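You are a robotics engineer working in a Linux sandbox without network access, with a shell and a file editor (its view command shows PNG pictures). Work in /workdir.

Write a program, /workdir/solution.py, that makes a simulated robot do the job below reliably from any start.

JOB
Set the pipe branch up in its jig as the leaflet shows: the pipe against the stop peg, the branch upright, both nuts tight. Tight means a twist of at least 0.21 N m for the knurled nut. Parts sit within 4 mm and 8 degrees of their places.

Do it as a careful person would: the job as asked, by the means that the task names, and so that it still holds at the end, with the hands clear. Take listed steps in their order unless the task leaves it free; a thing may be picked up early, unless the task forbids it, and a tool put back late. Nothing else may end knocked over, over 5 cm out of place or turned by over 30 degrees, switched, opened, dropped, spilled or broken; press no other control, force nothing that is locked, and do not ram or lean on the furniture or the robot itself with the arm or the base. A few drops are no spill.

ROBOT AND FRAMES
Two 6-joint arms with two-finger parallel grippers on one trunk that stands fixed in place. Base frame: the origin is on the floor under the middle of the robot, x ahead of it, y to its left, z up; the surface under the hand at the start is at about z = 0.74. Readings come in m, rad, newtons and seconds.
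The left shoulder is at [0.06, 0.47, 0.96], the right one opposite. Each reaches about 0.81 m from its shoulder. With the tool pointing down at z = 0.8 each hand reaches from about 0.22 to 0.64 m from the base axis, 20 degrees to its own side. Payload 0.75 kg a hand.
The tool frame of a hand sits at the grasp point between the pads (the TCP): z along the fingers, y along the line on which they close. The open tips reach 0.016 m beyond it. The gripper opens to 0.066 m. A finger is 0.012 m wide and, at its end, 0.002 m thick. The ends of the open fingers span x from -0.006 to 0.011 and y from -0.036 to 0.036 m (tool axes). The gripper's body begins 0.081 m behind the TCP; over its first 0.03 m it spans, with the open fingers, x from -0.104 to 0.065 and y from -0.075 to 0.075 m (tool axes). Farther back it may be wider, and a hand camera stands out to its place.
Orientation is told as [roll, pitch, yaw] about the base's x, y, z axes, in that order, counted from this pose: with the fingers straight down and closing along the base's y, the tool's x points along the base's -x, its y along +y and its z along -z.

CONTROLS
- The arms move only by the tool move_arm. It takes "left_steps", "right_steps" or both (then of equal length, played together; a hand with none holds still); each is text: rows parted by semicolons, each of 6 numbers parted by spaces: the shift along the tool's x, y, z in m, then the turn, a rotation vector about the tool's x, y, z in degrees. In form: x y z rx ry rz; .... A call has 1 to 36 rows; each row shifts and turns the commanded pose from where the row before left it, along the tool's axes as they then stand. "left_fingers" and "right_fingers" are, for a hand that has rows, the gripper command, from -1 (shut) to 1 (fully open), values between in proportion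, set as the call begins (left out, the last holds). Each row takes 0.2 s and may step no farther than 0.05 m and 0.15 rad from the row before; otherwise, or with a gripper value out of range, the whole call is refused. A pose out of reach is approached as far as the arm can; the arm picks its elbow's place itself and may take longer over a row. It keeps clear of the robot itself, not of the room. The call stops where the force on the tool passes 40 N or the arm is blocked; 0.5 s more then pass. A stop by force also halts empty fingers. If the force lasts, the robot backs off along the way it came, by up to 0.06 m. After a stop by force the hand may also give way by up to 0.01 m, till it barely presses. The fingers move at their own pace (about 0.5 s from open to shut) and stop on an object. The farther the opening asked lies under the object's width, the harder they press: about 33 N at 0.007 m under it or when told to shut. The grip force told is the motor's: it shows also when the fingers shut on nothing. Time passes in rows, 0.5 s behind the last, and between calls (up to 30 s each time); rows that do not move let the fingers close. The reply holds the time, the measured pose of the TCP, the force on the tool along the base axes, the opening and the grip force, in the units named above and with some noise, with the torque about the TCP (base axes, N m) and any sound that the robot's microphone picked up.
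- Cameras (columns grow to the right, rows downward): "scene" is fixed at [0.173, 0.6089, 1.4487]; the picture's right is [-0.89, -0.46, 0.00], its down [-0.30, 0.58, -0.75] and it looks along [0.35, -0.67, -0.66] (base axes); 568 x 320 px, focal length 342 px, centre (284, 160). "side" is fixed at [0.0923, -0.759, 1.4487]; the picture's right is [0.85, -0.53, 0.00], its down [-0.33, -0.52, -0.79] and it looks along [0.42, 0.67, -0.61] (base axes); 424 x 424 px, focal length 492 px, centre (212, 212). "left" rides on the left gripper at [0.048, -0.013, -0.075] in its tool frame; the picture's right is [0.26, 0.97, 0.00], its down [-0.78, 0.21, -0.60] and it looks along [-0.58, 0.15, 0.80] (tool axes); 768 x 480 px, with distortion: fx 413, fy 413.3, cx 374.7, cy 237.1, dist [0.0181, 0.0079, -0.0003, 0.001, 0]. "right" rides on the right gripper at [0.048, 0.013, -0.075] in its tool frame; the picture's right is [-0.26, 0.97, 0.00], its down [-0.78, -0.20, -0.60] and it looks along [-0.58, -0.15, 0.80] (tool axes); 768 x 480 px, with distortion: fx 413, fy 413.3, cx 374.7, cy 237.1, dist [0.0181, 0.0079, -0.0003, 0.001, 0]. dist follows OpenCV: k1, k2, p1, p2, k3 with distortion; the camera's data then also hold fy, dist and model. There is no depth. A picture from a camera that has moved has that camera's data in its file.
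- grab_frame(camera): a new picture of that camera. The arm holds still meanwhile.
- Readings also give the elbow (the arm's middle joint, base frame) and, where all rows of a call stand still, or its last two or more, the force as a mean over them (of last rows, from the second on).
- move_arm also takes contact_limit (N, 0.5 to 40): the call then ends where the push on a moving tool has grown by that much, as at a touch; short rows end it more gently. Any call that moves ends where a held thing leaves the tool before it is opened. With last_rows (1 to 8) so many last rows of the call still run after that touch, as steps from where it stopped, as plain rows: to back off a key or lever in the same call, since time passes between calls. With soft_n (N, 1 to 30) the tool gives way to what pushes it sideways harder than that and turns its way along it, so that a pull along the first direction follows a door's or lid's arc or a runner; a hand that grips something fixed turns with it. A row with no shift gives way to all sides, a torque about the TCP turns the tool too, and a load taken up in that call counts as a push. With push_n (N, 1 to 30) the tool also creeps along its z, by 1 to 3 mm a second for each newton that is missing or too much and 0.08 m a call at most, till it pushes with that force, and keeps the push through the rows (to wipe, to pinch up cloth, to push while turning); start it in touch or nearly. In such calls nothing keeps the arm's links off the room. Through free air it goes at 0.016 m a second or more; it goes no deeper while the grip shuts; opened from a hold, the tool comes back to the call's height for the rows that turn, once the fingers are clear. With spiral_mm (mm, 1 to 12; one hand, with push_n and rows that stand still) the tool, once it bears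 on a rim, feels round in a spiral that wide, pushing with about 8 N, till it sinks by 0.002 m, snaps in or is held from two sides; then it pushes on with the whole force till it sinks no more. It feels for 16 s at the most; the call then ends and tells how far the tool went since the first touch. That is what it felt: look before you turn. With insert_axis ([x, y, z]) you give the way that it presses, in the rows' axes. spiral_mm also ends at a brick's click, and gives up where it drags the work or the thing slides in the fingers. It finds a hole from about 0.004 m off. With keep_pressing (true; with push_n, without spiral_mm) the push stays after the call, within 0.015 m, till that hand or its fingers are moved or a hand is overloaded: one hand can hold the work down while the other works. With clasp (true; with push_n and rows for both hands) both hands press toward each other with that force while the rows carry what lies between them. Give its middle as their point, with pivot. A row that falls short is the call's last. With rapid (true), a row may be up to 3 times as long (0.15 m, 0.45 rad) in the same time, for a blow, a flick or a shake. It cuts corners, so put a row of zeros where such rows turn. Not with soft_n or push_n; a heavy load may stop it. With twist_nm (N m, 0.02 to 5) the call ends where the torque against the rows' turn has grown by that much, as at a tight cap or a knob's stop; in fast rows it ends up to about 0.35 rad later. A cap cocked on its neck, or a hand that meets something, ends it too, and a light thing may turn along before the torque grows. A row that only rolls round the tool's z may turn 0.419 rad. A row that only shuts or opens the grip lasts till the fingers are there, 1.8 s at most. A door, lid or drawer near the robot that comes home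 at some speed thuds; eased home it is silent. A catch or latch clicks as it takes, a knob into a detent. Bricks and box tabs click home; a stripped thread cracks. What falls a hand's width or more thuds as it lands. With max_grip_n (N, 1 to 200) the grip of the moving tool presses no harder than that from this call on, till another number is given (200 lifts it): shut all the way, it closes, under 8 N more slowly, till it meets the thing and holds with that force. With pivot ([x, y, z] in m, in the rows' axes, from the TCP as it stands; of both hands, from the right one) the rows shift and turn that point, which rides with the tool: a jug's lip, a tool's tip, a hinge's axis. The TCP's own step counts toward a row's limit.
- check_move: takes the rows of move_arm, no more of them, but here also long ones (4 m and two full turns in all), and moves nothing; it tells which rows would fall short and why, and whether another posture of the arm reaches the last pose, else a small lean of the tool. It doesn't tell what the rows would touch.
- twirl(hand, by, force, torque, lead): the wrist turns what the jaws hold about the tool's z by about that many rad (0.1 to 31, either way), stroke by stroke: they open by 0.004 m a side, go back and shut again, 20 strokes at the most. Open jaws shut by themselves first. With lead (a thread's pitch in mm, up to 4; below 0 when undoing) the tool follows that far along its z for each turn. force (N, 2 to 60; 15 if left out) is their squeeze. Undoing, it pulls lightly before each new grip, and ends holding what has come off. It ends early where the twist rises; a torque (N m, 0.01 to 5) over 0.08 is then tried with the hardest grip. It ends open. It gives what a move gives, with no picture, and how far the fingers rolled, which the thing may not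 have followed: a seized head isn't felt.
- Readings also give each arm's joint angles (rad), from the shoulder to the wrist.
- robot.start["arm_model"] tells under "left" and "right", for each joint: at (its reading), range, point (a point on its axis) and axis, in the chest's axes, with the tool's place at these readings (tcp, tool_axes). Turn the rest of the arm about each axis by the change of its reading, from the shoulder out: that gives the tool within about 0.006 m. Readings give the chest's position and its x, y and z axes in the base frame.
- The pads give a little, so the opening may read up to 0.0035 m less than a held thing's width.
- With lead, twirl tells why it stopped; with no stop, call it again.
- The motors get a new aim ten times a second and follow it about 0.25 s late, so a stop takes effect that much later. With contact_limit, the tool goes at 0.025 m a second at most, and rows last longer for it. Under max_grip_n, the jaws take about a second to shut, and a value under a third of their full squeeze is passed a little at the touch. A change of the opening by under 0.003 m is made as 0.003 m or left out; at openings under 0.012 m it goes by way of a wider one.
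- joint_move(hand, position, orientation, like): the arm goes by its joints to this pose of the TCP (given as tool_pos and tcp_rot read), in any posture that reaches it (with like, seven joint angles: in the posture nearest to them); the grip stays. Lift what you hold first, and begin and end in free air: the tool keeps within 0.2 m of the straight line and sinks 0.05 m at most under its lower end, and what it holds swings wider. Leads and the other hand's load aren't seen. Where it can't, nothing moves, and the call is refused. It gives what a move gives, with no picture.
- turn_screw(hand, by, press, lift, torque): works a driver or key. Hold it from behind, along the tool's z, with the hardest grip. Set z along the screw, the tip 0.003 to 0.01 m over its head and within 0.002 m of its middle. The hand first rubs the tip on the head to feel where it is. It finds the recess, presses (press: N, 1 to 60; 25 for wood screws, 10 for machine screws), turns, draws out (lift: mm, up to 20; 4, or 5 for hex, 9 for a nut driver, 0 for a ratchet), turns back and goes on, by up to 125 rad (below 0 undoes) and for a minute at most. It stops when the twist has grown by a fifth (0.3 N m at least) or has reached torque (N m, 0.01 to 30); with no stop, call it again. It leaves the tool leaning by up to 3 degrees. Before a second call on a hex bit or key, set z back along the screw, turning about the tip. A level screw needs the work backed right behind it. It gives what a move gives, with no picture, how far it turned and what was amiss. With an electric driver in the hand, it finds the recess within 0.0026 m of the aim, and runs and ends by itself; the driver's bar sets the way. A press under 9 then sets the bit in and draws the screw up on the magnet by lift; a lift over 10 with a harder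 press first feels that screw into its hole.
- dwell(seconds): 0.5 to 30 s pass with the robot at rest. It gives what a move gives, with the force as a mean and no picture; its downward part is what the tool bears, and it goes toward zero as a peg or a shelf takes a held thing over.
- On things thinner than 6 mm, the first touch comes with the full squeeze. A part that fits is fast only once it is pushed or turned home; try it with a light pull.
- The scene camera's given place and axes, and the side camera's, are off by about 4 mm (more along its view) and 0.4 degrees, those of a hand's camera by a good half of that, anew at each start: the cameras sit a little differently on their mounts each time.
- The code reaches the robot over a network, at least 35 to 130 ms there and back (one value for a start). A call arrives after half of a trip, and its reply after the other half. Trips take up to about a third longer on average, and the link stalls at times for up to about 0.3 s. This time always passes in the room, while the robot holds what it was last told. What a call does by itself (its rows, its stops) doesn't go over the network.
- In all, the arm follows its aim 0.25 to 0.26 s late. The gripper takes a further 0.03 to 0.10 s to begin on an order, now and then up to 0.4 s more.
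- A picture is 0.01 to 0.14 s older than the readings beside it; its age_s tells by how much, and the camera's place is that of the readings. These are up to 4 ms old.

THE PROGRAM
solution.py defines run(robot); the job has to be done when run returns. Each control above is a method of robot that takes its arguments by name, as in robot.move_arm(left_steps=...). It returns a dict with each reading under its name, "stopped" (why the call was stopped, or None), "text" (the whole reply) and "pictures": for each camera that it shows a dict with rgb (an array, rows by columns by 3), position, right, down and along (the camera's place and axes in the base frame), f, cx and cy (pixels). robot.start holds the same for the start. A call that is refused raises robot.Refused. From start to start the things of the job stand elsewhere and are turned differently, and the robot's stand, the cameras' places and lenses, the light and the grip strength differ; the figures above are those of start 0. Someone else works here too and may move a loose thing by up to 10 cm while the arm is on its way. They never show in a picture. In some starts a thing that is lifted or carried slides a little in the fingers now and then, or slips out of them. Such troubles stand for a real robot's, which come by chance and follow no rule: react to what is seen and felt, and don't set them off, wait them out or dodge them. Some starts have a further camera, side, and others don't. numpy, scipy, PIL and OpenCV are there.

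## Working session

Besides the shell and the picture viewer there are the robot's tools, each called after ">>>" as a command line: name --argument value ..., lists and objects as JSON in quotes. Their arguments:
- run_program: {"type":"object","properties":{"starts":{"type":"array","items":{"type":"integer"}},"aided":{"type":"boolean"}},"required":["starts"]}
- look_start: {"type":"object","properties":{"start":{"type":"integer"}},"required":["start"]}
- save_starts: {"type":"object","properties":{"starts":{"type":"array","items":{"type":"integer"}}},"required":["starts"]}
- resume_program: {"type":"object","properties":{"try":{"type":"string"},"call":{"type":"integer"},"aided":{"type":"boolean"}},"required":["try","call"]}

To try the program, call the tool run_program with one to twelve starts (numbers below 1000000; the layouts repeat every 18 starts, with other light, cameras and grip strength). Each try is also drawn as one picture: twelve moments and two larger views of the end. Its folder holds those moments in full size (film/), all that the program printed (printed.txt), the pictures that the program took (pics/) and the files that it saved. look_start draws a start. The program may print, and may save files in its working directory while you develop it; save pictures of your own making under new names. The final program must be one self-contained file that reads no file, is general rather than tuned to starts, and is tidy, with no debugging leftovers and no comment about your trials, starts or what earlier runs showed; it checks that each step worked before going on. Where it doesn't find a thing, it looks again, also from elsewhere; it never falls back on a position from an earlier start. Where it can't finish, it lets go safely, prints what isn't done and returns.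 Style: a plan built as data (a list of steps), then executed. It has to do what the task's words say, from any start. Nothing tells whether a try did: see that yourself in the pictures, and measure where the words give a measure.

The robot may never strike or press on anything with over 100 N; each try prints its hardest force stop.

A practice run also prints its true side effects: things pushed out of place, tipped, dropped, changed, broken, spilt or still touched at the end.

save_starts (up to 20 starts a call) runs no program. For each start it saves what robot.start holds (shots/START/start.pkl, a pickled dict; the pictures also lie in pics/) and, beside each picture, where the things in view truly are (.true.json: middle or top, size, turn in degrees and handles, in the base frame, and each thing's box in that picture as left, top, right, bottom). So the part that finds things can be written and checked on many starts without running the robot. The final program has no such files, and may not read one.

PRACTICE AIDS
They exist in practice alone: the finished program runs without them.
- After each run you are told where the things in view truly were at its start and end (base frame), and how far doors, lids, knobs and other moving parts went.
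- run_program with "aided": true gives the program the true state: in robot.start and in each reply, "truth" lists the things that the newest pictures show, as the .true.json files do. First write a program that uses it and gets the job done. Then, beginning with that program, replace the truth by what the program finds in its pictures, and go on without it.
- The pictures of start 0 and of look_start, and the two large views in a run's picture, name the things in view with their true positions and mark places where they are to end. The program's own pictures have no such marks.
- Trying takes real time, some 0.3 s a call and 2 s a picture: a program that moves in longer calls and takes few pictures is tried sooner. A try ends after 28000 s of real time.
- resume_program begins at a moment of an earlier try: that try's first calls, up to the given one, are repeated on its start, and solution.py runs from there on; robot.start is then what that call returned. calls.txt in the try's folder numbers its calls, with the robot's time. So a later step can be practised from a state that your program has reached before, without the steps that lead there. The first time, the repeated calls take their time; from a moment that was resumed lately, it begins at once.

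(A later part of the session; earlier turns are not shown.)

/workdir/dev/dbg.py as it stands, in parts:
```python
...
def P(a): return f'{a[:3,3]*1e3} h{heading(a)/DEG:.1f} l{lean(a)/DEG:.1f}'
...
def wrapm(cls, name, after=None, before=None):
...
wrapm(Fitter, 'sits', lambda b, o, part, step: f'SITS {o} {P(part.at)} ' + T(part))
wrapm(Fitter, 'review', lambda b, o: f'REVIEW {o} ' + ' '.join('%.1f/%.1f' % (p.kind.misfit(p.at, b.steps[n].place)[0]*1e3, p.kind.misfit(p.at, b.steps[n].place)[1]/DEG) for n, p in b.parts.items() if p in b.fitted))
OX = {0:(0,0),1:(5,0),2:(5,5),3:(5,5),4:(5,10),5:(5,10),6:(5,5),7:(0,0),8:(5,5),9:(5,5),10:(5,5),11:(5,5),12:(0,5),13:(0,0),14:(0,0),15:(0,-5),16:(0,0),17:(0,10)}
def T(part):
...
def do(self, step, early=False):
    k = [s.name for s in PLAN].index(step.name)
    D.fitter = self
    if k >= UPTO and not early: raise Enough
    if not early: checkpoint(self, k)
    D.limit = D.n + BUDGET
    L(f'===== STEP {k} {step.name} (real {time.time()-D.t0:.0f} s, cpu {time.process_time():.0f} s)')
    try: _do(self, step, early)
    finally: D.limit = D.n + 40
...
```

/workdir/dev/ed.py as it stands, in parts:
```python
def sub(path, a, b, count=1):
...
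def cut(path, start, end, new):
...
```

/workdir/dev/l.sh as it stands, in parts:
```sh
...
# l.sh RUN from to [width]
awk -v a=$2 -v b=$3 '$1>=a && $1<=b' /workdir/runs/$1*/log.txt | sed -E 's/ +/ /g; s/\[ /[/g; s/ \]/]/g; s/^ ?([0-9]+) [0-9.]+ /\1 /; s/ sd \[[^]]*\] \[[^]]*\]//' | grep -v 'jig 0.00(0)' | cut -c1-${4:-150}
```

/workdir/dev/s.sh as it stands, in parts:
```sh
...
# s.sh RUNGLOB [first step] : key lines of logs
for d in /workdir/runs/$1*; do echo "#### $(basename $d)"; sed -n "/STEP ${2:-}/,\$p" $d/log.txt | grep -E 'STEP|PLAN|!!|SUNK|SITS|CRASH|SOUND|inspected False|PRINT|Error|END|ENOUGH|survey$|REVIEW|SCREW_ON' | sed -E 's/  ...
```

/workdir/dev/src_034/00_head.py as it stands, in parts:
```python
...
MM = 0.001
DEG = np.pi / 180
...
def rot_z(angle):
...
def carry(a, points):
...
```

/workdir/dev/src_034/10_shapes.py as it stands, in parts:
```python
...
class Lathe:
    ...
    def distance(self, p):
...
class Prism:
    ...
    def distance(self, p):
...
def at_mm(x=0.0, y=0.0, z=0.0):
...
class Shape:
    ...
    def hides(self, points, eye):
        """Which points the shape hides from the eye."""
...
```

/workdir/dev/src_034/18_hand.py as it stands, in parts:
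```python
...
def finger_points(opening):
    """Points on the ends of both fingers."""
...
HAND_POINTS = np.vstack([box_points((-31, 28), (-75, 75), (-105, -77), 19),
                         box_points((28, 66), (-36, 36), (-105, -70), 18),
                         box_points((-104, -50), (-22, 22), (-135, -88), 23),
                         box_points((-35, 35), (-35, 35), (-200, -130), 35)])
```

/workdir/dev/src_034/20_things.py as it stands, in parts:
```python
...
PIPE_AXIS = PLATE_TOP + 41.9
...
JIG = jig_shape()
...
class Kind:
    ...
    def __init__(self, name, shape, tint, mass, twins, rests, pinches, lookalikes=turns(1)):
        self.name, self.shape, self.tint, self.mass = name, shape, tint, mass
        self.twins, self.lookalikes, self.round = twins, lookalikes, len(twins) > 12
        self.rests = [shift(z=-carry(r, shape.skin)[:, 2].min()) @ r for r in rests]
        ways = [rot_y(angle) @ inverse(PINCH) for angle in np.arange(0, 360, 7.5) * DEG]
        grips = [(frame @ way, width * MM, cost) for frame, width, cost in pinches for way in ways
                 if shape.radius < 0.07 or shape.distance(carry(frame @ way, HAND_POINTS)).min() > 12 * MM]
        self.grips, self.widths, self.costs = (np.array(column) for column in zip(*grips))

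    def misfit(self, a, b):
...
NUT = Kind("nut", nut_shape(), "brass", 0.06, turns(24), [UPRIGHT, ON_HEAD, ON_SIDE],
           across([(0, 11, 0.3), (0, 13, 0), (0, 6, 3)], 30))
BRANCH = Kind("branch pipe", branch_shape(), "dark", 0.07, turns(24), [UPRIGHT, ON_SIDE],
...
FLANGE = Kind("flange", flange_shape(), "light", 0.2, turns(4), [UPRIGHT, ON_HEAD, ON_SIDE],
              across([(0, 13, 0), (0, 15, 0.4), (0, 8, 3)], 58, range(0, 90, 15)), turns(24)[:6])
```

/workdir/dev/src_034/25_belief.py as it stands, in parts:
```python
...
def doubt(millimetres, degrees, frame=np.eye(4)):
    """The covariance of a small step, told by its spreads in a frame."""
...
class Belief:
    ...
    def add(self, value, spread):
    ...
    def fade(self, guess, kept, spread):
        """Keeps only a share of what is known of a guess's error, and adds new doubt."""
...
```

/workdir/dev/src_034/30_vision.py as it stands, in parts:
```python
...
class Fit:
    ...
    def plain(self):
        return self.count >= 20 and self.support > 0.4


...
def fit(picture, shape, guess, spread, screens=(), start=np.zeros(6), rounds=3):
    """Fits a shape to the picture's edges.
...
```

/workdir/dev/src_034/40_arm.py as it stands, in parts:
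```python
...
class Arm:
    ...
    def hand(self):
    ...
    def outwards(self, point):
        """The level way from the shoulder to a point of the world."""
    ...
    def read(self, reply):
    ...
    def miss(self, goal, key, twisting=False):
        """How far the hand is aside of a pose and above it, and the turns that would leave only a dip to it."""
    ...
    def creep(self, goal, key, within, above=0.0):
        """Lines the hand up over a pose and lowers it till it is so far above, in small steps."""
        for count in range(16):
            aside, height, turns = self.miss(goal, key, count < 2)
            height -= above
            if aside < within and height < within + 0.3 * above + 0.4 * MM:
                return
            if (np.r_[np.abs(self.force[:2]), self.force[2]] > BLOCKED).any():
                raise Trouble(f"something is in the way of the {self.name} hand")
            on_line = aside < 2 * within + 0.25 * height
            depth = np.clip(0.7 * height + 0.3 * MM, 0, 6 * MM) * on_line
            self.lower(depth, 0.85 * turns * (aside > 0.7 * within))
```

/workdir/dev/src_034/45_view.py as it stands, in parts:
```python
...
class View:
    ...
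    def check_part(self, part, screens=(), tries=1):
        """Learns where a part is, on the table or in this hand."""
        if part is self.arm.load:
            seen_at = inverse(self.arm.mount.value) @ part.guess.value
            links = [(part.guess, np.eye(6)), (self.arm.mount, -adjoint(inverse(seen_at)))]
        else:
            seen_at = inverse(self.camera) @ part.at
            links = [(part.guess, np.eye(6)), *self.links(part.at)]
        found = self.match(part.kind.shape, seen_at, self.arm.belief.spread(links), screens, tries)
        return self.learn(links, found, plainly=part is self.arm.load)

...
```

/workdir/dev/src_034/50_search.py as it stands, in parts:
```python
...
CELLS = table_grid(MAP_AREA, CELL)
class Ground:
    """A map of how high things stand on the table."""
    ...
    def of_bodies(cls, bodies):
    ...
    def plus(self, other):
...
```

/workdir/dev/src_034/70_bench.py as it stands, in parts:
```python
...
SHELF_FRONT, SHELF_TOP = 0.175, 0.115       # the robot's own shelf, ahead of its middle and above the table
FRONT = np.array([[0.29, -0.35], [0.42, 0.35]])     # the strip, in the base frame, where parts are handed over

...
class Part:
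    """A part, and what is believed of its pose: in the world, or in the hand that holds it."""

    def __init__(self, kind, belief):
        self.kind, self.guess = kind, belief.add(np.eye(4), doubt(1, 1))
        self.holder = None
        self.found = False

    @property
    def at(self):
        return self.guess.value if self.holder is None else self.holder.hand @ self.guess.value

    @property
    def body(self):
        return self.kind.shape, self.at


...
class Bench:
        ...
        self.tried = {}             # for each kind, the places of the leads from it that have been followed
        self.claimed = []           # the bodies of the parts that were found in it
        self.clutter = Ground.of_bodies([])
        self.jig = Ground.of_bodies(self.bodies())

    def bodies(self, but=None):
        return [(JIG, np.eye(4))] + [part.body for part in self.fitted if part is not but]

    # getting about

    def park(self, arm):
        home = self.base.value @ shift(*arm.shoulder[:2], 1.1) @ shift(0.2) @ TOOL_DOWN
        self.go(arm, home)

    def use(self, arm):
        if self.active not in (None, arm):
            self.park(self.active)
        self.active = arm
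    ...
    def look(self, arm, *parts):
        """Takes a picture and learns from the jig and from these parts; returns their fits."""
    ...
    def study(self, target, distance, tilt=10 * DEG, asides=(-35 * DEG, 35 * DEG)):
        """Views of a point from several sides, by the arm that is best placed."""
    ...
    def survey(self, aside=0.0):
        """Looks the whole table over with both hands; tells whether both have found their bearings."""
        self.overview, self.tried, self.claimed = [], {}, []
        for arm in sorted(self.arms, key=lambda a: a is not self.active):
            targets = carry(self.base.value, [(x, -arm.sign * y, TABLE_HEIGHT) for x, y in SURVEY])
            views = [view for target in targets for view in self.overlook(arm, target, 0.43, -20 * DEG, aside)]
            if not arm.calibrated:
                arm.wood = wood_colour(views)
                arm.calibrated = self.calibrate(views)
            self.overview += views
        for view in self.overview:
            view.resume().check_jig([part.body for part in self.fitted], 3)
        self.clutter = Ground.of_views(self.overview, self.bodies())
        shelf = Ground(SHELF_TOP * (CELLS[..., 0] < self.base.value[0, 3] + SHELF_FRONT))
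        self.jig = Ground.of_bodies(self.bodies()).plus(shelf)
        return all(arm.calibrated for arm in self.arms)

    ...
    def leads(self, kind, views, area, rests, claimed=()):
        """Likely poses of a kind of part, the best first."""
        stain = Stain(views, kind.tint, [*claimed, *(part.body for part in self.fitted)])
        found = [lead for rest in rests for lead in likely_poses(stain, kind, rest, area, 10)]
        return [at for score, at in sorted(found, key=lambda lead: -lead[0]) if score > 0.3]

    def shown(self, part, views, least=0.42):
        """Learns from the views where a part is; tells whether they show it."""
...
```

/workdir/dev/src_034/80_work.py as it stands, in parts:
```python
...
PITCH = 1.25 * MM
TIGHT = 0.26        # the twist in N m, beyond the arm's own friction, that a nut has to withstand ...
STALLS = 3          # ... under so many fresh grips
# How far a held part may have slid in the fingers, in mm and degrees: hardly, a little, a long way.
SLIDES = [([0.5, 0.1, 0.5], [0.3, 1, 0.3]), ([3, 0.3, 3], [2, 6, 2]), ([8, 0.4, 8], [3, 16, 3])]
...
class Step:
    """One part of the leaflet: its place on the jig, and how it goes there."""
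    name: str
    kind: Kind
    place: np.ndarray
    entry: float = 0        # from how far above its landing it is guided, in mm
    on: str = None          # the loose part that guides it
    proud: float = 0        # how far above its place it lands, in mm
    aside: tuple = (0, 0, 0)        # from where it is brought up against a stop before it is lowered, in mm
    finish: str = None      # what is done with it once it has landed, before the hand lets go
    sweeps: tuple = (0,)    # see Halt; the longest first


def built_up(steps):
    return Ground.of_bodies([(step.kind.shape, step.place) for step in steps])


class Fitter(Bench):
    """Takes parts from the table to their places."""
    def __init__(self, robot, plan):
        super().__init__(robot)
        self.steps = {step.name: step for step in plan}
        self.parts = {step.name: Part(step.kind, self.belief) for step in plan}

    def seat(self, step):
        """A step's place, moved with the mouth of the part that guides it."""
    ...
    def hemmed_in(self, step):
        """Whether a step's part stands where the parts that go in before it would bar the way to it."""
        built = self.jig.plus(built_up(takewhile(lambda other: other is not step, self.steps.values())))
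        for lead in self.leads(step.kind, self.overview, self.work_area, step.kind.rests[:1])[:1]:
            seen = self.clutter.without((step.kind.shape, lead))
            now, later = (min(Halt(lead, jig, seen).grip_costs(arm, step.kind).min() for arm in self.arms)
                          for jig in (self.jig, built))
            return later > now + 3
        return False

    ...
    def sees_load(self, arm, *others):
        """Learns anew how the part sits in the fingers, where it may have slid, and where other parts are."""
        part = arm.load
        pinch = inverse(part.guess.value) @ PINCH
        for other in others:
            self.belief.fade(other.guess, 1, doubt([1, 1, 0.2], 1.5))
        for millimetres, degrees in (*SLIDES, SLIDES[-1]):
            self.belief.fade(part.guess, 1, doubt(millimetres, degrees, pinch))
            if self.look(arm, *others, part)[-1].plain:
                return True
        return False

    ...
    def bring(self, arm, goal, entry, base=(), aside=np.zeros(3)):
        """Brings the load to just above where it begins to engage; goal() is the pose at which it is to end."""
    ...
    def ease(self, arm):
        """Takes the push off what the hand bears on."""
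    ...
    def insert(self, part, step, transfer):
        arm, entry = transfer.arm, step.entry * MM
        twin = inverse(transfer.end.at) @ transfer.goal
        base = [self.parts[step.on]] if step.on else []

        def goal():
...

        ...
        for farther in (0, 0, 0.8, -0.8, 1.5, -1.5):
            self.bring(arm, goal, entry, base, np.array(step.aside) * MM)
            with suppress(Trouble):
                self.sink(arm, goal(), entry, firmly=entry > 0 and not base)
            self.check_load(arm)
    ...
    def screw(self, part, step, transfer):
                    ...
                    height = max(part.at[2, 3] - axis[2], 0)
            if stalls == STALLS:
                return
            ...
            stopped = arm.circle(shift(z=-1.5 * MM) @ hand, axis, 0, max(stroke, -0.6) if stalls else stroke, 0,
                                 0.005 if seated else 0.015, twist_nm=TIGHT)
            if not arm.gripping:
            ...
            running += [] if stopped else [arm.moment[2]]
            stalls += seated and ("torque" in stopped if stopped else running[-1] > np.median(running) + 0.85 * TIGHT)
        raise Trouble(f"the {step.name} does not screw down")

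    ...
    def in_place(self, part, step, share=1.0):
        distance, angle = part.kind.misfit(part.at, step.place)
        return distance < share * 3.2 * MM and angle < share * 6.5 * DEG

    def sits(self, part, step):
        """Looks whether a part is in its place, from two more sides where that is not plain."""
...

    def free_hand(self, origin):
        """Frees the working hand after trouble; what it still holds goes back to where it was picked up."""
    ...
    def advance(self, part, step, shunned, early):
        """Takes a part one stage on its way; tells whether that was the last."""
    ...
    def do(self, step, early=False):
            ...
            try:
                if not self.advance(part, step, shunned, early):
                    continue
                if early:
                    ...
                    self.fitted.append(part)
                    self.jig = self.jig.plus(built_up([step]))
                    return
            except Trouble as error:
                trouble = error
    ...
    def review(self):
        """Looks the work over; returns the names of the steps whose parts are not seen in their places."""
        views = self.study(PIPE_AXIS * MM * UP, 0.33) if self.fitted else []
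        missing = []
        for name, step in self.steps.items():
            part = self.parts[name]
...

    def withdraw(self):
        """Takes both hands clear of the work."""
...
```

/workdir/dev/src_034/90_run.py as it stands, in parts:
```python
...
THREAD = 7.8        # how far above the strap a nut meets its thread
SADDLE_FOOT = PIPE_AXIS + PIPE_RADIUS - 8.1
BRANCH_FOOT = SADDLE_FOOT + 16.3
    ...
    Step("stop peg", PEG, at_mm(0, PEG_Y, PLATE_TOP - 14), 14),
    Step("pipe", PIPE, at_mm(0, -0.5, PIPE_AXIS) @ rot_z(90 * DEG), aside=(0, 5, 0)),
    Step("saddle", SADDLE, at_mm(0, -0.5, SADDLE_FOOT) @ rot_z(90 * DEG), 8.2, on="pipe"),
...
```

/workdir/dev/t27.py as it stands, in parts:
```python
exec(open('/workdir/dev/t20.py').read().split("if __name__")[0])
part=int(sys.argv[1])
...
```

View /workdir/v/a.png

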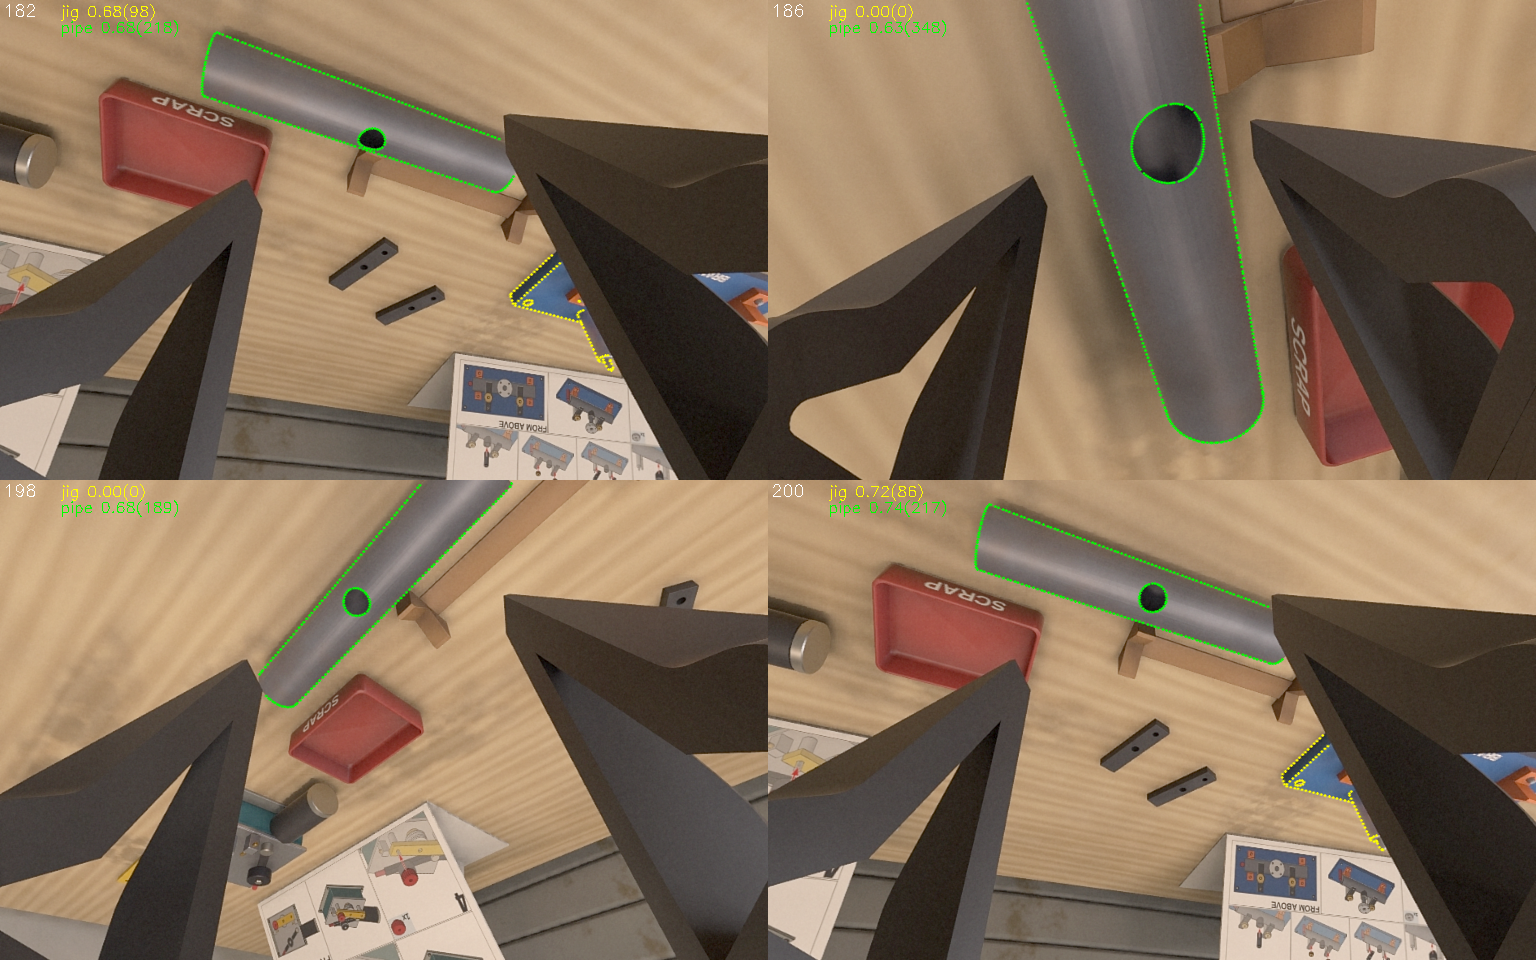

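```bash
cd /workdir; for s in 22 24 28 29 30 32; do for k in 7 8; do echo -n "$s/$k: "; sed -n "/STEP $k /,/STEP $((k+1)) /p" runs/035_start$s/log.txt | grep -E 'NUT circle 0->|\] nut ' | tail -11 | sed -E 's/.*NUT circle 0->(-?[0-9]+) at (-?[0-9.]+) Mz (-?[0-9.]+) (None|stopped[^[]*torque)?.*/[\2 M\3 \4]/; s/stopped.*torque/T/; s/None/-/; s/.*\] nut .*truth knurled nut \[([^]]*)\].* yaw (-?[0-9]+).*/y\2/' | tr '\n' ' '; echo; done; done; grep -h "STOPPED" runs/035_start24/log.txt | tail -2 | cut -c1-300
```

```text
22/7: [-60.2 M0.07 -] [-60.1 M0.11 -] [-59.9 M0.19 -] y150 [-12.2 M0.01 T] y139 [-17.1 M0.06 T] y135 [-17.0 M-0.05 T] y134 y134 
22/8: [-75.3 M0.10 -] [-75.0 M0.09 -] [-74.8 M0.03 -] y91 [-74.8 M0.05 -] [-74.0 M0.34 -] [-9.4 M0.00 T] y-23 [-9.3 M0.06 T] y-24 y-24 
24/7: [-74.8 M0.03 -] [-74.5 M0.09 -] y-134 [-74.4 M0.18 -] [-12.1 M-0.06 T] y141 [-12.0 M0.01 T] y138 [-11.0 M0.10 T] y138 y138 
24/8: [-75.3 M0.02 -] [-74.7 M0.06 -] y136 [-74.1 M0.28 -] [-14.4 M0.13 T] y61 [-15.2 M0.06 T] y60 [-16.7 M0.08 T] y59 y59 
28/7: [-74.6 M0.05 -] [-74.9 M0.08 -] [-74.9 M0.08 -] [-74.5 M0.00 -] y-154 [-73.7 M0.38 -] [-15.7 M0.04 T] y133 [-17.9 M-0.03 T] y133 y133 
28/8: [-74.9 M0.09 -] [-74.9 M0.05 -] [-74.6 M0.10 -] [-74.8 M0.05 -] y-15 [-74.4 M0.37 -] [-13.6 M0.20 T] y-89 [-14.9 M0.12 T] y-90 y-90 
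29/7: [-74.9 M0.06 -] [-74.4 M0.06 -] y-58 [-74.4 M0.24 -] [-15.4 M0.02 T] y-137 [-1.1 M0.03 T] y-137 [-18.7 M0.17 T] y-139 y-139 
29/8: [-74.7 M0.06 -] [-74.8 M0.05 -] y70 [-74.3 M0.28 -] [-1.8 M-0.04 T] y-1 [-1.8 M0.00 T] y-2 [-1.4 M-0.01 T] y-2 y-2 
30/7: [-75.0 M0.12 -] [-75.0 M0.08 -] y153 [-68.6 M0.10 T] [-33.8 M0.24 -] y73 [-20.5 M0.02 T] y72 [-22.0 M0.06 T] y71 y71 
30/8: [-75.1 M0.04 -] [-75.2 M0.06 -] y-47 [-74.3 M0.17 -] [-21.1 M0.03 T] y-127 [-0.3 M0.07 T] y-128 [-0.4 M0.12 T] y-128 y-128 
32/7: [-74.7 M0.04 -] [-74.7 M0.04 -] y0 [-74.4 M0.16 -] [-25.4 M-0.03 T] y-86 [-0.7 M-0.04 T] y-87 [-0.5 M-0.04 T] y-88 y-88 
32/8: [-74.7 M0.10 -] [-75.0 M0.07 -] [-74.7 M0.02 -] [-74.8 M0.07 -] y133 [-74.7 M0.29 -] [-0.4 M-0.03 T] y73 [-0.2 M0.03 T] y73 y73 
 650 1481.7     STOPPED stopped in row 14 (left hand): the torque grew by the amount asked; the commanded pose is now the measured one
 654 1489.6     STOPPED stopped in row 15 (left hand): the torque grew by the amount asked; the commanded pose is now the measured one
```

```bash
cd /workdir; for s in 22 24 28 29 30 32; do echo -n "$s: "; grep "fingers 0 " runs/035_start$s/log.txt | sed -E 's/.*grip ([0-9.]+).* w ([0-9.]+)/\1/' | head -1; done;  sed -n "/STEP 7 /,/STEP 8 /p" runs/035_start30/log.txt | grep -vE '\] jig' | tail -32 | sed -E 's/ +/ /g; s/\[ /[/g; s/; the commanded pose is now the measured one//; s/ sd \[[^]]*\] \[[^]]*\]//' | cut -c1-200
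```

```text
22: 21.2
24: 21.8
28: 32.8
29: 27.1
30: 32.4
32: 33.4
 451 872.8 crept 0.6 1.9
 452 880.7 NUT circle 0->-75 at -75.0 Mz 0.08 None [36.3 -59.6 103.7] tilt38 roll0 lag [-0.4 3.7 4.5] F [-5.8 -8.2 2.6] w 28.9
 453 885.4 NUT circle -75->0 at -0.2 Mz 0.03 None [37.5 -59.7 104.7] tilt38 roll-0 lag [3.6 1.7 26.8] F [2.7 3.3 -1.1] w 43.9
 454 885.4 [454] nut 0.64(230) step [-0.1 -0.2 0.1] [0.2 -0.1 -0. ] -> [36.1 -60.1 89.3] h0.0 l0.2| truth knurled nut [36. -60. 97.] err [0.1 -0.1 0.4] yaw 153.0 tilt 0
 454 885.4 crept 0.7 2.4
 455 895.5 STOPPED stopped in row 33 (right hand): the torque grew by the amount asked
 456 896.3 settle -> [36.9 -60.1 104.2] tilt37 roll0 lag [2.7 3.6 19.5] F [-3. -2.4 2.2] w 28.3
 456 896.3 NUT circle 0->-75 at -68.6 Mz 0.10 stopped in row 33 (right hand): the torque grew by the amount asked [36.9 -60.1 104.2] tilt37 roll0 lag [2.7 3.6 19.5] F [-3. -2.4 2.2] w 28.3
 457 900.5 NUT circle -69->0 at -0.2 Mz 0.01 None [36.2 -60.4 102.7] tilt38 roll-0 lag [4.5 2.5 28.2] F [3.7 3.5 -1.9] w 44.2
 457 900.5 crept 0.6 0.9
 458 906.5 NUT circle 0->-34 at -33.8 Mz 0.24 None [36.7 -60.6 101.4] tilt37 roll-0 lag [1.4 4.1 6.8] F [-2.8 -4.8 1.8] w 29.1
 459 909.8 NUT circle -34->0 at -0.3 Mz -0.01 None [36.1 -60.3 103.8] tilt38 roll-0 lag [5.2 2. 27.6] F [3.9 3. -1.5] w 43.9
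 460 909.8 [460] nut 0.63(228) step [-0.1 -0.2 0.1] [0.1 -0.3 -0. ] -> [36.1 -60.1 89. ] h0.0 l0.2| truth knurled nut [36. -60. 97.] err [0.1 -0.1 0.1] yaw 73.0 tilt 0
 460 909.8 crept 0.8 2.7
 461 915.8 STOPPED stopped in row 15 (right hand): the torque grew by the amount asked
 462 916.6 settle -> [37.4 -59.6 103.2] tilt38 roll-1 lag [3.1 3.6 18.6] F [-0.5 -0.3 0.3] w 28.3
 462 916.6 NUT circle 0->-34 at -20.5 Mz 0.02 stopped in row 15 (right hand): the torque grew by the amount asked [37.4 -59.6 103.2] tilt38 roll-1 lag [3.1 3.6 18.6] F [-0.5 -0.3 0.3] w 28.3
 463 919.3 NUT circle -20->0 at -0.3 Mz 0.05 None [36.9 -60.5 103.6] tilt38 roll-0 lag [4.3 2.2 27.9] F [4.1 3.2 -2.4] w 44.5
 464 919.3 [464] nut 0.62(229) step [-0.1 -0.2 0.2] [0.2 -0.4 -0. ] -> [36.1 -60.1 89.1] h0.0 l0.3| truth knurled nut [36. -60. 97.] err [0.1 -0.1 0.2] yaw 72.0 tilt 0
 464 919.3 crept 0.1 2.3
 465 925.9 STOPPED stopped in row 17 (right hand): the torque grew by the amount asked
 466 926.7 settle -> [37.2 -59.7 103.5] tilt38 roll-1 lag [3.3 3.5 18.8] F [-0.6 -1.7 0.3] w 28.3
 466 926.7 NUT circle 0->-34 at -22.0 Mz 0.06 stopped in row 17 (right hand): the torque grew by the amount asked [37.2 -59.7 103.5] tilt38 roll-1 lag [3.3 3.5 18.8] F [-0.6 -1.7 0.3] w 28.3
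 467 929.7 NUT circle -22->0 at -0.1 Mz 0.01 None [36.3 -60.1 105.1] tilt38 roll-0 lag [4.8 2.4 26.8] F [3.3 2.6 -1.7] w 44.5
 468 929.7 [468] nut 0.61(227) step [-0.1 -0.2 0.2] [0.2 -0.5 -0. ] -> [36.1 -60.1 89.1] h0.0 l0.4| truth knurled nut [36. -60. 97.] err [0.1 -0.1 0.2] yaw 71.0 tilt 0
 468 929.7 LET_GO
 469 931.6 fingers 0.055999999999999994 grip 0.1 -> [36.5 -60.1 104.7] tilt38 roll-0 lag [4.5 2.9 26.6] F [1.6 3.2 -2.9] w 56.4
 470 933.8 glide to [23.4 -73.1 128.4] tilt38 roll-0 -> [24.2 -73.6 129.7] tilt38 roll-0 lag [1.7 0.9 24.7] F [5. 3.4 -2. ] w 56.4
 471 935.5 glide to [11. -86.7 163.3] tilt38 roll-0 -> [11.2 -86.8 164.1] tilt38 roll-0 lag [0.7 -0.2 22.7] F [4.1 2.8 -2.1] w 56.4
 472 935.5 [472] nut 0.57(145) step [-0. -0.2 0.1] [-0.2 0.2 0. ] -> [36.2 -60.1 89.1] h0.0 l0.3| truth knurled nut [36. -60. 97.] err [0.1 -0.2 0.2] yaw 71.0 tilt 0
 472 935.5 SITS True [36.2 -60.1 89.1] h0.0 l0.3 | truth knurled nut [36. -60. 97.] err [0.1 -0.2 0.2] yaw 71.0 tilt 0
 472 935.5 ===== STEP 8 left nut (real 844 s, cpu 86 s)
```

```bash
cd /workdir; grep -n -A16 "def slide" dev/src_029/80_work.py; for r in runs/029_* ; do echo -n "$(basename $r): "; sed -n "/STEP 3 /,/STEP 4 /p" $r/log.txt | grep -E 'SUNK|SITS|!!' | sed -E 's/ +/ /g; s/^ ?[0-9]+ [0-9.]+ //; s/\| truth drilled pipe/T/; s/err.*//' | tail -3 | tr '\n' ';'; echo; done | cut -c1-230
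```

```text
250:    def slide(self, part, step, transfer):
251-        """Slides the load from its landing towards its place till it stops there."""
252-        way, stalled = -unit(np.array(step.landing, float)), 0
253-        for _ in range(20):
254-            before = part.at[:3, 3]
255-            transfer.arm.push(PINCH[:3, 3], 1.2 * MM * way)
256-            stalled = stalled + 1 if (part.at[:3, 3] - before) @ way < 0.3 * MM else 0
257-            ahead = (step.place - part.at)[:3, 3] @ way
258-            if ahead < -0.3 * MM or (stalled >= 3 and ahead < 0.5 * MM):
259-                return
260-
261-    def plumb(self, part, step, transfer):
262-        """Moves the load, and with it the loose parts under it, into the line of its place."""
263-        self.ease(transfer.arm)
264-        for _ in range(6):
265-            aside = (step.place - part.at)[:3, 3] * [1, 1, 0]
266-            if np.linalg.norm(aside) < 0.9 * MM:
029_start19: SUNK [ 0.2 0.4 -0.6] Fz 10.4;SITS True [-0.3 -2. 58.3] h90.0 l1.1 T [ 0. -2. 58.] ;
029_start21: SUNK [0.9 0.3 0.4] Fz 7.3;SITS True [-0.3 -2.1 58.5] h-90.0 l1.0 T [ 0. -2. 58.] ;
029_start22: SUNK [ 0.7 -0.1 0.1] Fz 6.2;SUNK [0.4 2. 1.4] Fz 8.2;SITS True [-0.2 -0.8 58.4] h89.9 l0.3 T [ 0. -1. 58.] ;
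029_start23: SITS False [-0.1 -1.4 58.6] h90.0 l6.6 T [ 0. -1. 58.] ;SUNK [-0. -0.9 0.3] Fz 6.8;SITS True [ 0.1 -0.7 58.6] h90.1 l0.4 T [ 0. -1. 58.] ;
029_start24: !! pick: the fingers did not close on the pipe;SUNK [0.5 0.5 0.1] Fz 6.7;SITS True [-0.2 -2.1 58.1] h-90.0 l0.7 T [ 0. -2. 58.] ;
029_start27: SUNK [0.2 0.8 0.6] Fz 10.8;SITS True [ 0.1 -2. 58.6] h-89.9 l0.3 T [ 0. -2. 58.] ;
029_start28: SUNK [ 0.4 1. -0. ] Fz 9.2;SITS True [-0.1 -1.6 58.5] h-90.0 l1.7 T [ 0. -2. 58.] ;
029_start29: 
029_start30: SUNK [ 0. 0. 12.9] Fz 12.3;SUNK [ 1. -0.1 1. ] Fz 7.8;SITS True [-0.2 -1.7 57.9] h-90.0 l0.3 T [ 0. -2. 58.] ;
029_start31: SUNK [0.7 0.5 0.5] Fz 7.6;SITS True [-0.2 -1.8 58.5] h-90.0 l0.3 T [ 0. -2. 58.] ;
029_start32: SUNK [ 0.4 1.3 -0.8] Fz 6.3;SITS True [-0.1 -2.3 58.5] h90.1 l1.4 T [ 0. -2. 58.] ;
029_start33: SUNK [0.2 0.3 0.1] Fz 7.6;SITS True [-0.4 -1.3 57.9] h-89.9 l0.3 T [ 0. -2. 58.] ;
```

```bash
cd /workdir; cat runs/035_*/log.txt | grep -B1 ' load True' | grep -E '^\s*[0-9]+ +[0-9.]+ +\[[0-9]+\] ' | sed -E 's/.*\] ([a-z ]+) ([0-9.]+)\(([0-9]+)\).*/\1:\3/' | sort -t: -k1,1 -k2,2n | awk -F: '$1!=p{print} {p=$1}' | tr '\n' ' '
cat > /tmp/e.py <<'EOF'
import sys; sys.path.insert(0,'/workdir/dev')
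from ed import *
sub('src/30_vision.py','return self.count >= 20 and self.support > 0.4','return self.count >= 50 and self.support > 0.4')
sub('src/45_view.py','''        """Learns where a part is, on the table or in this hand."""''','''        """Learns where a part is, on the table or in this hand; beside a load, only from a plain fit."""''')
sub('src/45_view.py','plainly=part is self.arm.load)','plainly=self.arm.load is not None)')
# creep guard
sub('src/40_arm.py','''        for count in range(16):
            aside, height, turns = self.miss(goal, key, count < 2)
            height -= above
            if aside < within and height < within + 0.3 * above + 0.4 * MM:
                return
''','''        free_lag = self.lag
        for count in range(16):
            aside, height, turns = self.miss(goal, key, count < 2)
            height -= above
            held_back = np.hypot(*(self.lag - free_lag)[:2]) > 8 * MM
            if (aside < within or held_back) and height < within + 0.3 * above + 0.4 * MM:
                return
''')
# parts know their places; one chart
sub('src/70_bench.py','''    """A part, and what is believed of its pose: in the world, or in the hand that holds it."""

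    def __init__(self, kind, belief):
        self.kind, self.guess = kind, belief.add(np.eye(4), doubt(1, 1))''','''    """A part with its place on the jig, and what is believed of its pose: in the world, or in the hand."""

    def __init__(self, kind, place, belief):
        self.kind, self.place, self.guess = kind, place, belief.add(np.eye(4), doubt(1, 1))''')
sub('src/70_bench.py','''        shelf = Ground(SHELF_TOP * (CELLS[..., 0] < self.base.value[0, 3] + SHELF_FRONT))
        self.jig = Ground.of_bodies(self.bodies()).plus(shelf)
        return all''','''        self.chart()
        return all''')
sub('src/70_bench.py','''    # getting about
''','''    def chart(self):
        """Maps what is known to be in the way: the jig with the parts in it, and the robot's shelf."""
        shelf = Ground(SHELF_TOP * (CELLS[..., 0] < self.base.value[0, 3] + SHELF_FRONT))
        self.jig = shelf.plus(Ground.of_bodies([(JIG, np.eye(4))] + [(p.kind.shape, p.place) for p in self.fitted]))

    # getting about
''')
sub('src/70_bench.py','''        return [at for score, at in sorted(found, key=lambda lead: -lead[0]) if score > 0.3]''',
'''        return [at for score, at in sorted(found, key=lambda lead: -lead[0]) if score > 0.3
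                and all(np.linalg.norm(arm.outwards(at[:3, 3])) > MOUNT_RADIUS for arm in self.arms)]''')
sub('src/70_bench.py','''FRONT = np.array''','''MOUNT_RADIUS = 0.22                         # how far from its shoulder an arm's own mount may be taken for a part
FRONT = np.array''')
W='src/80_work.py'
sub(W,'Part(step.kind, self.belief)','Part(step.kind, step.place, self.belief)')
cut(W,'TIGHT = 0.26','# How far a held part','''TIGHT = 0.21        # the twist in N m that a tight nut withstands
TWISTS = (0.26, 0.26, 0.32, 0.32)       # what it is tried with, beyond the arm's own friction, each under a fresh grip
''')
sub(W,'''    finish: str = None ''','''    play: float = 3.2       # how far from its place it may be seen to sit, in mm
    finish: str = None ''')
sub(W,'''        for other in others:
            self.belief.fade(other.guess, 1, doubt([1, 1, 0.2], 1.5))
        for millimetres''','''        for millimetres''')
sub(W,'''            self.bring(arm, goal, entry, base, np.array(step.aside) * MM)
''','''            for guide in base:
                self.belief.fade(guide.guess, 1, doubt([0.8, 0.8, 0.2], 1))
            self.bring(arm, goal, entry, base, np.array(step.aside) * MM)
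''')
sub(W,'''        """Moves the load, and with it the loose parts under it, into the line of its place."""
        self.ease(transfer.arm)
        for _ in range(6):''','''        """Slides the load that has landed, and with it the loose parts under it, into the line of its place."""
        self.ease(transfer.arm)
        for _ in range(9):''')
sub(W,'if stalls == STALLS:','if stalls == len(TWISTS):')
sub(W,'twist_nm=TIGHT)','twist_nm=TWISTS[stalls])')
sub(W,'''            stalls += seated and ("torque" in stopped if stopped else running[-1] > np.median(running) + 0.85 * TIGHT)
''','''            withstood = "torque" in stopped if stopped else running[-1] > np.median(running) + TIGHT
            stalls += seated and (withstood or TWISTS[stalls] > TWISTS[0])      # the fingers may slip at the last
''')
sub(W,'distance < share * 3.2 * MM','distance < share * step.play * MM')
cut(W,'    def sits(self, part, step):','    def free_hand','''    def seen_in_place(self, step, views=None):
        """Whether a step's part shows in its place, in these views or in close ones from two sides."""
        part = self.parts[step.name]
        self.belief.fade(part.guess, 1, doubt(1.5, 2))
        views = views or self.study(self.seat(step)[:3, 3], 0.2)
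        return self.shown(part, views, 0.33) and self.in_place(part, step)

    def sits(self, part, step):
        """Looks whether a part that has just been let go is in its place."""
        return self.look(self.active, part)[0].good and self.in_place(part, step, 0.7) or self.seen_in_place(step)

    def secure_guide(self, step):
        """Looks afresh at the loose part that guides a step's part, and puts it back if it has left its place."""
        guide = self.steps.get(step.on)
        if guide and guide.on and not self.seen_in_place(guide):
            self.fitted.remove(self.parts[guide.name])
            self.chart()
            self.do(guide)

''')
sub(W,'''            try:
                if not self.advance(part, step, shunned, early):''','''            try:
                if not early:
                    self.secure_guide(step)
                if not self.advance(part, step, shunned, early):''')
sub(W,'''                    self.jig = self.jig.plus(built_up([step]))
                    return
''','''                    return self.chart()
''')
cut(W,'        missing = []\n','    def withdraw','''        done, borne_out = [], set()
        for step in reversed(self.steps.values()):
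            if self.parts[step.name] in self.fitted and (step.name in borne_out or self.seen_in_place(step, views)
                                                         or self.seen_in_place(step)):
                done.append(step.name)
                borne_out.add(step.on)
        return [name for name in self.steps if name not in done]

''')
sub(W,'''        """Looks the work over; returns the names of the steps whose parts are not seen in their places."""''',
'''        """Looks the work over and names the steps not done; a part in its place vouches for the one it hides."""''')
sub(W,'''def built_up(steps):
    return Ground.of_bodies([(step.kind.shape, step.place) for step in steps])


''','')
sub(W,'''        built = self.jig.plus(built_up(takewhile(lambda other: other is not step, self.steps.values())))
''','''        before = takewhile(lambda other: other is not step, self.steps.values())
        built = self.jig.plus(Ground.of_bodies([(other.kind.shape, other.place) for other in before]))
''')
R='src/90_run.py'
sub(R,'at_mm(0, -0.5, PIPE_AXIS) @ rot_z(90 * DEG), aside=(0, 5, 0))','at_mm(0, PIPE_Y, PIPE_AXIS) @ rot_z(90 * DEG), aside=(0, 5, 0), play=2, finish="plumb")')
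s=open('/workdir/'+R).read().replace('at_mm(0, -0.5, ','at_mm(0, PIPE_Y, ').replace('SADDLE_FOOT = ','PIPE_Y = -1.1       # the middle of the pipe when its end bears on the peg\nSADDLE_FOOT = ')
open('/workdir/'+R,'w').write(s)
sub('dev/dbg.py',"wrapm(Fitter, 'review'","wrapm(Fitter, 'seen_in_place', lambda b, o, step, *r: f'SEEN {step.name} {o} {P(b.parts[step.name].at)} ' + T(b.parts[step.name]))\nwrapm(Fitter, 'review'")
EOF
python /tmp/e.py; sed -i 's/|SITS|CRASH/|SITS|SEEN .* False|CRASH/' dev/s.sh; grep -n "built_up\|Part(" dev/*.py | cut -c1-140; cat dev/t18.py
```

```text
branch pipe:228 flange:469 nut:203 pipe:306 saddle:215 stop peg:124 strap:153 vee block:305 dev/built.py:1765:def built_up(steps):
dev/built.py:1775:        self.parts = {step.name: Part(step.kind, self.belief) for step in plan}
dev/built.py:1827:        built = self.jig.plus(built_up(takewhile(lambda other: other is not step, self.steps.values())))
dev/built.py:2116:                    self.jig = self.jig.plus(built_up([step]))
dev/e6.py:18:    part = Part(NUT, f.belief)
dev/t18.py:23:            p=Part(step.kind,b.belief);p.guess.value=at
dev/t18.py:29:        p.guess.value=step.place;b.parts[step.name]=p;b.fitted.append(p);b.jig=b.jig.plus(built_up([step]))
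dev/t20.py:30:            p=Part(kind,f.belief);f.belief.reset(p.guess,a,lying_doubt(kind,a));cov=f.belief.cov.copy();vals=[g.value for g in
dev/t25.py:6:    p=Part(kind,f.belief);m=f.identify(p,views,lead);e=np.linalg.norm(carry(p.at,kind.shape.middle)*1e3-truth[1])
dev/t26.py:9:    p=Part(kind,f.belief);print(i,d,'lead',P(lead),truth)
dev/t27.py:4:    p=Part(kind,f.belief);rv=f.rivals;S=[];f.rivals=lambda *a:(lambda o:(S.append(o[0]),o)[1])(rv(*a))
dev/t28.py:10:        b.clutter=b.clutter.without((step.kind.shape,at));p=Part(step.kind,b.belief)
dev/t28.py:14:        p.guess.value=step.place;b.parts[step.name]=p;b.fitted.append(p);b.jig=b.jig.plus(built_up([step]))
dev/t8.py:19:                p=Part(K[k],b.belief);vs=sorted(V,key=lambda v:np.linalg.norm(v.picture.project(carry(inverse(v.camera),at[:3,3
dev/t8.py:37:            p=Part(step.kind,b.belief);p.guess.value=at
"""t18.py kind layouts… : the chain of transfers on the true layouts"""
from t8 import *
def shelf(b): return Ground(SHELF_TOP * (CELLS[..., 0] < b.base.value[0, 3] + SHELF_FRONT))
def HH(arm,a,kind): return 't%.0f r%.0f s%.0f'%(180-lean(a)/DEG,np.arcsin(a[2,1])/DEG,76-1e3*reserve(arm.joints_for(a),kind.mass))
def chain(b,p,step):
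    txt=''
    for _ in range(5):
        start=b.surroundings(p,[]);t=b.choose(p,step,start,[])
        if not t: return 99,txt+' NONE'
        if not txt: cost=t.cost
        txt+=' [%s c%.0f w%.0f %s > %s%s]'%(t.arm.name[0],t.cost,t.width*1e3,HH(t.arm,p.at@t.grip,p.kind),HH(t.arm,t.goal@t.grip,p.kind),'' if t.final else ' L%.0f'%(lean(t.goal)/DEG))
        if t.final: return cost,txt
        p.guess.value=t.goal
    return 99,txt+' LOOP'
if __name__=='__main__':
  keep=Ground.of_views
  for n in map(int,sys.argv[2:]):
    Ground.of_views=keep
    b,P=bench(n);Ground.of_views=lambda *a,**k:Ground.of_bodies([]);b.jig=b.jig.plus(shelf(b))
    for step in PLAN:
        c=[(k,at) for k,at in P if K[k] is step.kind];o=[]
        for k,at in c:
            p=Part(step.kind,b.belief);p.guess.value=at
            o.append((*(chain(b,p,step) if k in sys.argv[1].split(',') else (0,'')),at))
        for x in o:
            if x[1]: print(n,step.name,x[1],flush=True)
        at=min(o,key=lambda x:x[0])[2];P=[x for x in P if x[1] is not at]
        b.clutter=b.clutter.without((step.kind.shape,at))
        p.guess.value=step.place;b.parts[step.name]=p;b.fitted.append(p);b.jig=b.jig.plus(built_up([step]))
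```

```bash
cd /workdir; export OMP_NUM_THREADS=1
sed -i 's/Part(step.kind,b.belief)/Part(step.kind,step.place,b.belief)/; s/b.jig=b.jig.plus(built_up(\[step\]))/b.chart()/' dev/t18.py dev/t28.py dev/t8.py; sed -i 's/Part(kind,f.belief)/Part(kind,None,f.belief)/' dev/t2[0567].py
cat > /tmp/e.py <<'EOF'
import sys; sys.path.insert(0,'/workdir/dev')
from ed import *
T='src/20_things.py'
sub(T,'(0, 13, 0), (0, 6, 3)], 30)','(0, 13, 0), (0, 4.8, 3)], 30)')
sub(T,'(0, 8, 3)], 58','(0, 6.8, 3)], 58')
sub(T,'''        grips = [(frame @ way, width * MM, cost) for frame, width, cost in pinches for way in ways
                 if shape.radius < 0.07 or shape.distance(carry(frame @ way, HAND_POINTS)).min() > 12 * MM]
''','''        grips = [(frame @ way, width * MM, cost) for frame, width, cost in pinches for way in ways
                 if shape.distance(carry(frame @ way, HAND_POINTS)).min() > 12 * MM
                 and shape.distance(carry(frame @ way, finger_points((width + 3) * MM))).min() > 0]
''')
EOF
python /tmp/e.py; python dev/mk.py dev/dbg.py; head -14 dev/t8.py | cut -c1-220; cat dev/lib.py | head -20 | cut -c1-200; cd dev; time python t28.py 0 3 4 13 | cut -c1-170
```

```text
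2368 lines
"""planning feasibility on the true layouts"""
from sv import *
import os
K=dict(vee=VEE,strap=STRAP,pipe=PIPE,peg=PEG,saddle=SADDLE,branch=BRANCH,flange=FLANGE,nut=NUT)
def bench(n):
    class R: start=sstart(n)
    b=Fitter(R,PLAN);arms={a.name:a for a in b.arms};f=f'/tmp/bench{n}.pkl'
    if not os.path.exists(f):
        V=[View(arms[l[0]],l[2]) for l in slog(n)]
        for h in arms:
            vs=[v for v in V if v.arm.name==h]
            for v in vs: v.resume().check_mount()
            arms[h].wood=wood_colour(vs);b.calibrate(vs)
        for v in V: v.resume().check_jig((),3)
import os,glob,pickle,json,sys,time
def load(upto='99'):
    code=''.join(open(f).read() for f in sorted(glob.glob('/workdir/src/*.py')) if f.split('/')[-1][:2]<=upto)
    open('/workdir/dev/built.py','w').write(code)
load()
sys.path.insert(0,'/workdir/dev')
from built import *
from mont import mont,zoom
np.set_printoptions(precision=2,suppress=True,linewidth=200)
def draw(pic,items,box=None,s=2,gamma=0.7):
    """items: list of (pixels,color)"""
    x0,y0,x1,y1=box or (0,0,*pic.size)
    x0=max(0,int(x0));y0=max(0,int(y0));x1=int(x1);y1=int(y1)
    c=cv2.resize(pic.rgb[y0:y1,x0:x1],None,fx=s,fy=s,interpolation=cv2.INTER_CUBIC)
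    c=(255*(c/255.)**gamma).astype(np.uint8).copy()
    for px,col in items:
        for u,v in px:
            cv2.circle(c,(int(((u-x0+.5)*s-.5)*16),int(((v-y0+.5)*s-.5)*16)),int(16*(0.6 if s<3 else 1)),col,-1,cv2.LINE_AA,4)
    return c
def hmap(h,top=0.12):
0 right vee block L90  NONE 1s
0 right vee block L180  NONE 1s
0 left vee block L90  [r c22 t8 r-0 > t8 r-0 L90] [l c11 t45 r0 > t45 r0 L0] [l c3 t22 r0 > t22 r0] 3s
0 left vee block L180  NONE 1s
0 stop peg L90  [l c17 t0 r-0 > t0 r-0 L90] [r c8 t52 r0 > t38 r0] 8s
0 stop peg L180  [l c24 t52 r0 > t38 r0 L90] [r c8 t52 r0 > t38 r0] 8s
0 saddle L90  [r c14 t21 r-15 > t21 r-15 L90] [r c3 t38 r-0 > t52 r0] 7s
0 saddle L180  [r c25 t8 r-0 > t8 r-0 L180] [l c16 t38 r0 > t52 r-0 L90] [r c3 t38 r-0 > t52 r0] 13s
0 right nut L180  [l c20 t38 r-0 > t52 r-0 L90] [r c4 t38 r-0 > t52 r0] 4s
0 right nut L90  [l c13 t0 r-0 > t0 r-0 L90] [r c4 t38 r0 > t52 r0] 4s
0 left nut L180  [l c21 t38 r-0 > t52 r-0 L90] [r c5 t45 r0 > t45 r0] 4s
0 left nut L90  [l c11 t45 r-0 > t45 r0] 2s
0 branch pipe L90  NONE 2s
0 flange L180  [l c19 t38 r0 > t54 r-15 L90] [r c3 t45 r-0 > t45 r0] 7s
0 flange L90  [l c5 t40 r-15 > t52 r0] 0s
3 right vee block L90  [r c17 t38 r-0 > t52 r0 L0] [r c2 t15 r0 > t15 r0] 1s
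3 right vee block L180  NONE 1s
3 left vee block L90  NONE 1s
3 left vee block L180  NONE 1s
3 stop peg L90  [l c29 t15 r-0 > t15 r-0 L90] [r c15 t52 r0 > t38 r0] 8s
3 stop peg L180  [l c31 t38 r0 > t52 r-0 L90] [r c8 t38 r-0 > t52 r0] 8s
3 saddle L90  [l c24 t40 r-15 > t40 r-15 L90] [r c3 t38 r-0 > t52 r0] 7s
3 saddle L180  [l c30 t38 r-0 > t54 r-15 L90] [r c3 t38 r-0 > t52 r0] 7s
3 right nut L180  [l c20 t38 r-0 > t52 r-0 L90] [r c5 t45 r-0 > t45 r0] 3s
3 right nut L90  [l c13 t38 r-0 > t52 r0] 3s
3 left nut L180  [l c23 t38 r0 > t52 r-0 L90] [r c7 t45 r-0 > t45 r0] 5s
3 left nut L90  [l c4 t45 r0 > t45 r0] 0s
3 branch pipe L90  [l c12 t8 r-0 > t8 r-0 L90] [r c3 t45 r0 > t45 r0] 3s
3 flange L180  [l c19 t45 r-0 > t45 r0 L90] [r c3 t38 r0 > t52 r0] 9s
3 flange L90  [r c4 t40 r-15 > t52 r0] 0s
4 right vee block L90  NONE 1s
4 right vee block L180  NONE 1s
4 left vee block L90  [r c18 t45 r-0 > t45 r0 L0] [l c1 t15 r0 > t15 r0] 1s
4 left vee block L180  NONE 1s
4 stop peg L90  [l c19 t0 r0 > t0 r0 L90] [r c9 t38 r0 > t52 r0] 8s
4 stop peg L180  [l c30 t38 r-0 > t52 r-0 L90] [r c13 t45 r0 > t45 r0] 8s
4 saddle L90  [l c13 t8 r-0 > t8 r-0 L90] [l c4 t38 r0 > t52 r0] 6s
4 saddle L180  [l c17 t38 r-0 > t52 r-0 L90] [r c5 t38 r-0 > t52 r0] 6s
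4 right nut L180  [l c20 t38 r-0 > t52 r-0 L90] [r c4 t45 r-0 > t45 r0] 3s
4 right nut L90  [l c15 t17 r15 > t7 r-0 L90] [r c4 t45 r-0 > t45 r0] 3s
4 left nut L180  [l c22 t52 r-0 > t38 r0 L90] [l c6 t38 r0 > t52 r0] 5s
4 left nut L90  [l c4 t52 r0 > t38 r0] 0s
4 branch pipe L90  NONE 3s
4 flange L180  [l c19 t45 r0 > t45 r0 L90] [l c4 t40 r15 > t52 r0] 10s
4 flange L90  [l c3 t38 r-0 > t52 r0] 0s
13 right vee block L90  [r c20 t8 r-0 > t8 r-0 L90] [r c9 t38 r-0 > t52 r0 L0] [r c1 t8 r0 > t8 r0] 3s
13 right vee block L180  NONE 1s
13 left vee block L90  [r c11 t45 r0 > t45 r0 L0] [l c2 t15 r0 > t15 r0] 1s
13 left vee block L180  NONE 1s
13 stop peg L90  NONE 4s
13 stop peg L180  [l c24 t52 r-0 > t38 r0 L90] [r c7 t45 r0 > t45 r0] 8s
13 saddle L90  [l c4 t38 r-0 > t52 r0] 0s
13 saddle L180  [l c18 t38 r0 > t54 r-15 L90] [r c3 t38 r-0 > t52 r0] 7s
13 right nut L180  [l c20 t38 r-0 > t52 r-0 L90] [r c4 t38 r0 > t52 r0] 4s
13 right nut L90  [l c13 t0 r-0 > t0 r-0 L90] [r c4 t38 r0 > t52 r0] 3s
13 left nut L180  [l c20 t38 r-0 > t52 r-0 L90] [r c4 t45 r-0 > t45 r0] 3s
13 left nut L90  [l c7 t45 r0 > t45 r0] 2s
13 branch pipe L90  [l c13 t8 r-0 > t8 r-0 L90] [r c3 t38 r0 > t52 r0] 2s
13 flange L180  [l c18 t38 r-0 > t52 r-0 L90] [r c3 t45 r-0 > t45 r0] 7s
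13 flange L90  [l c7 t47 r-30 > t52 r0] 9s
real	4m9.634s
user	4m7.804s
sys	0m1.460s
```

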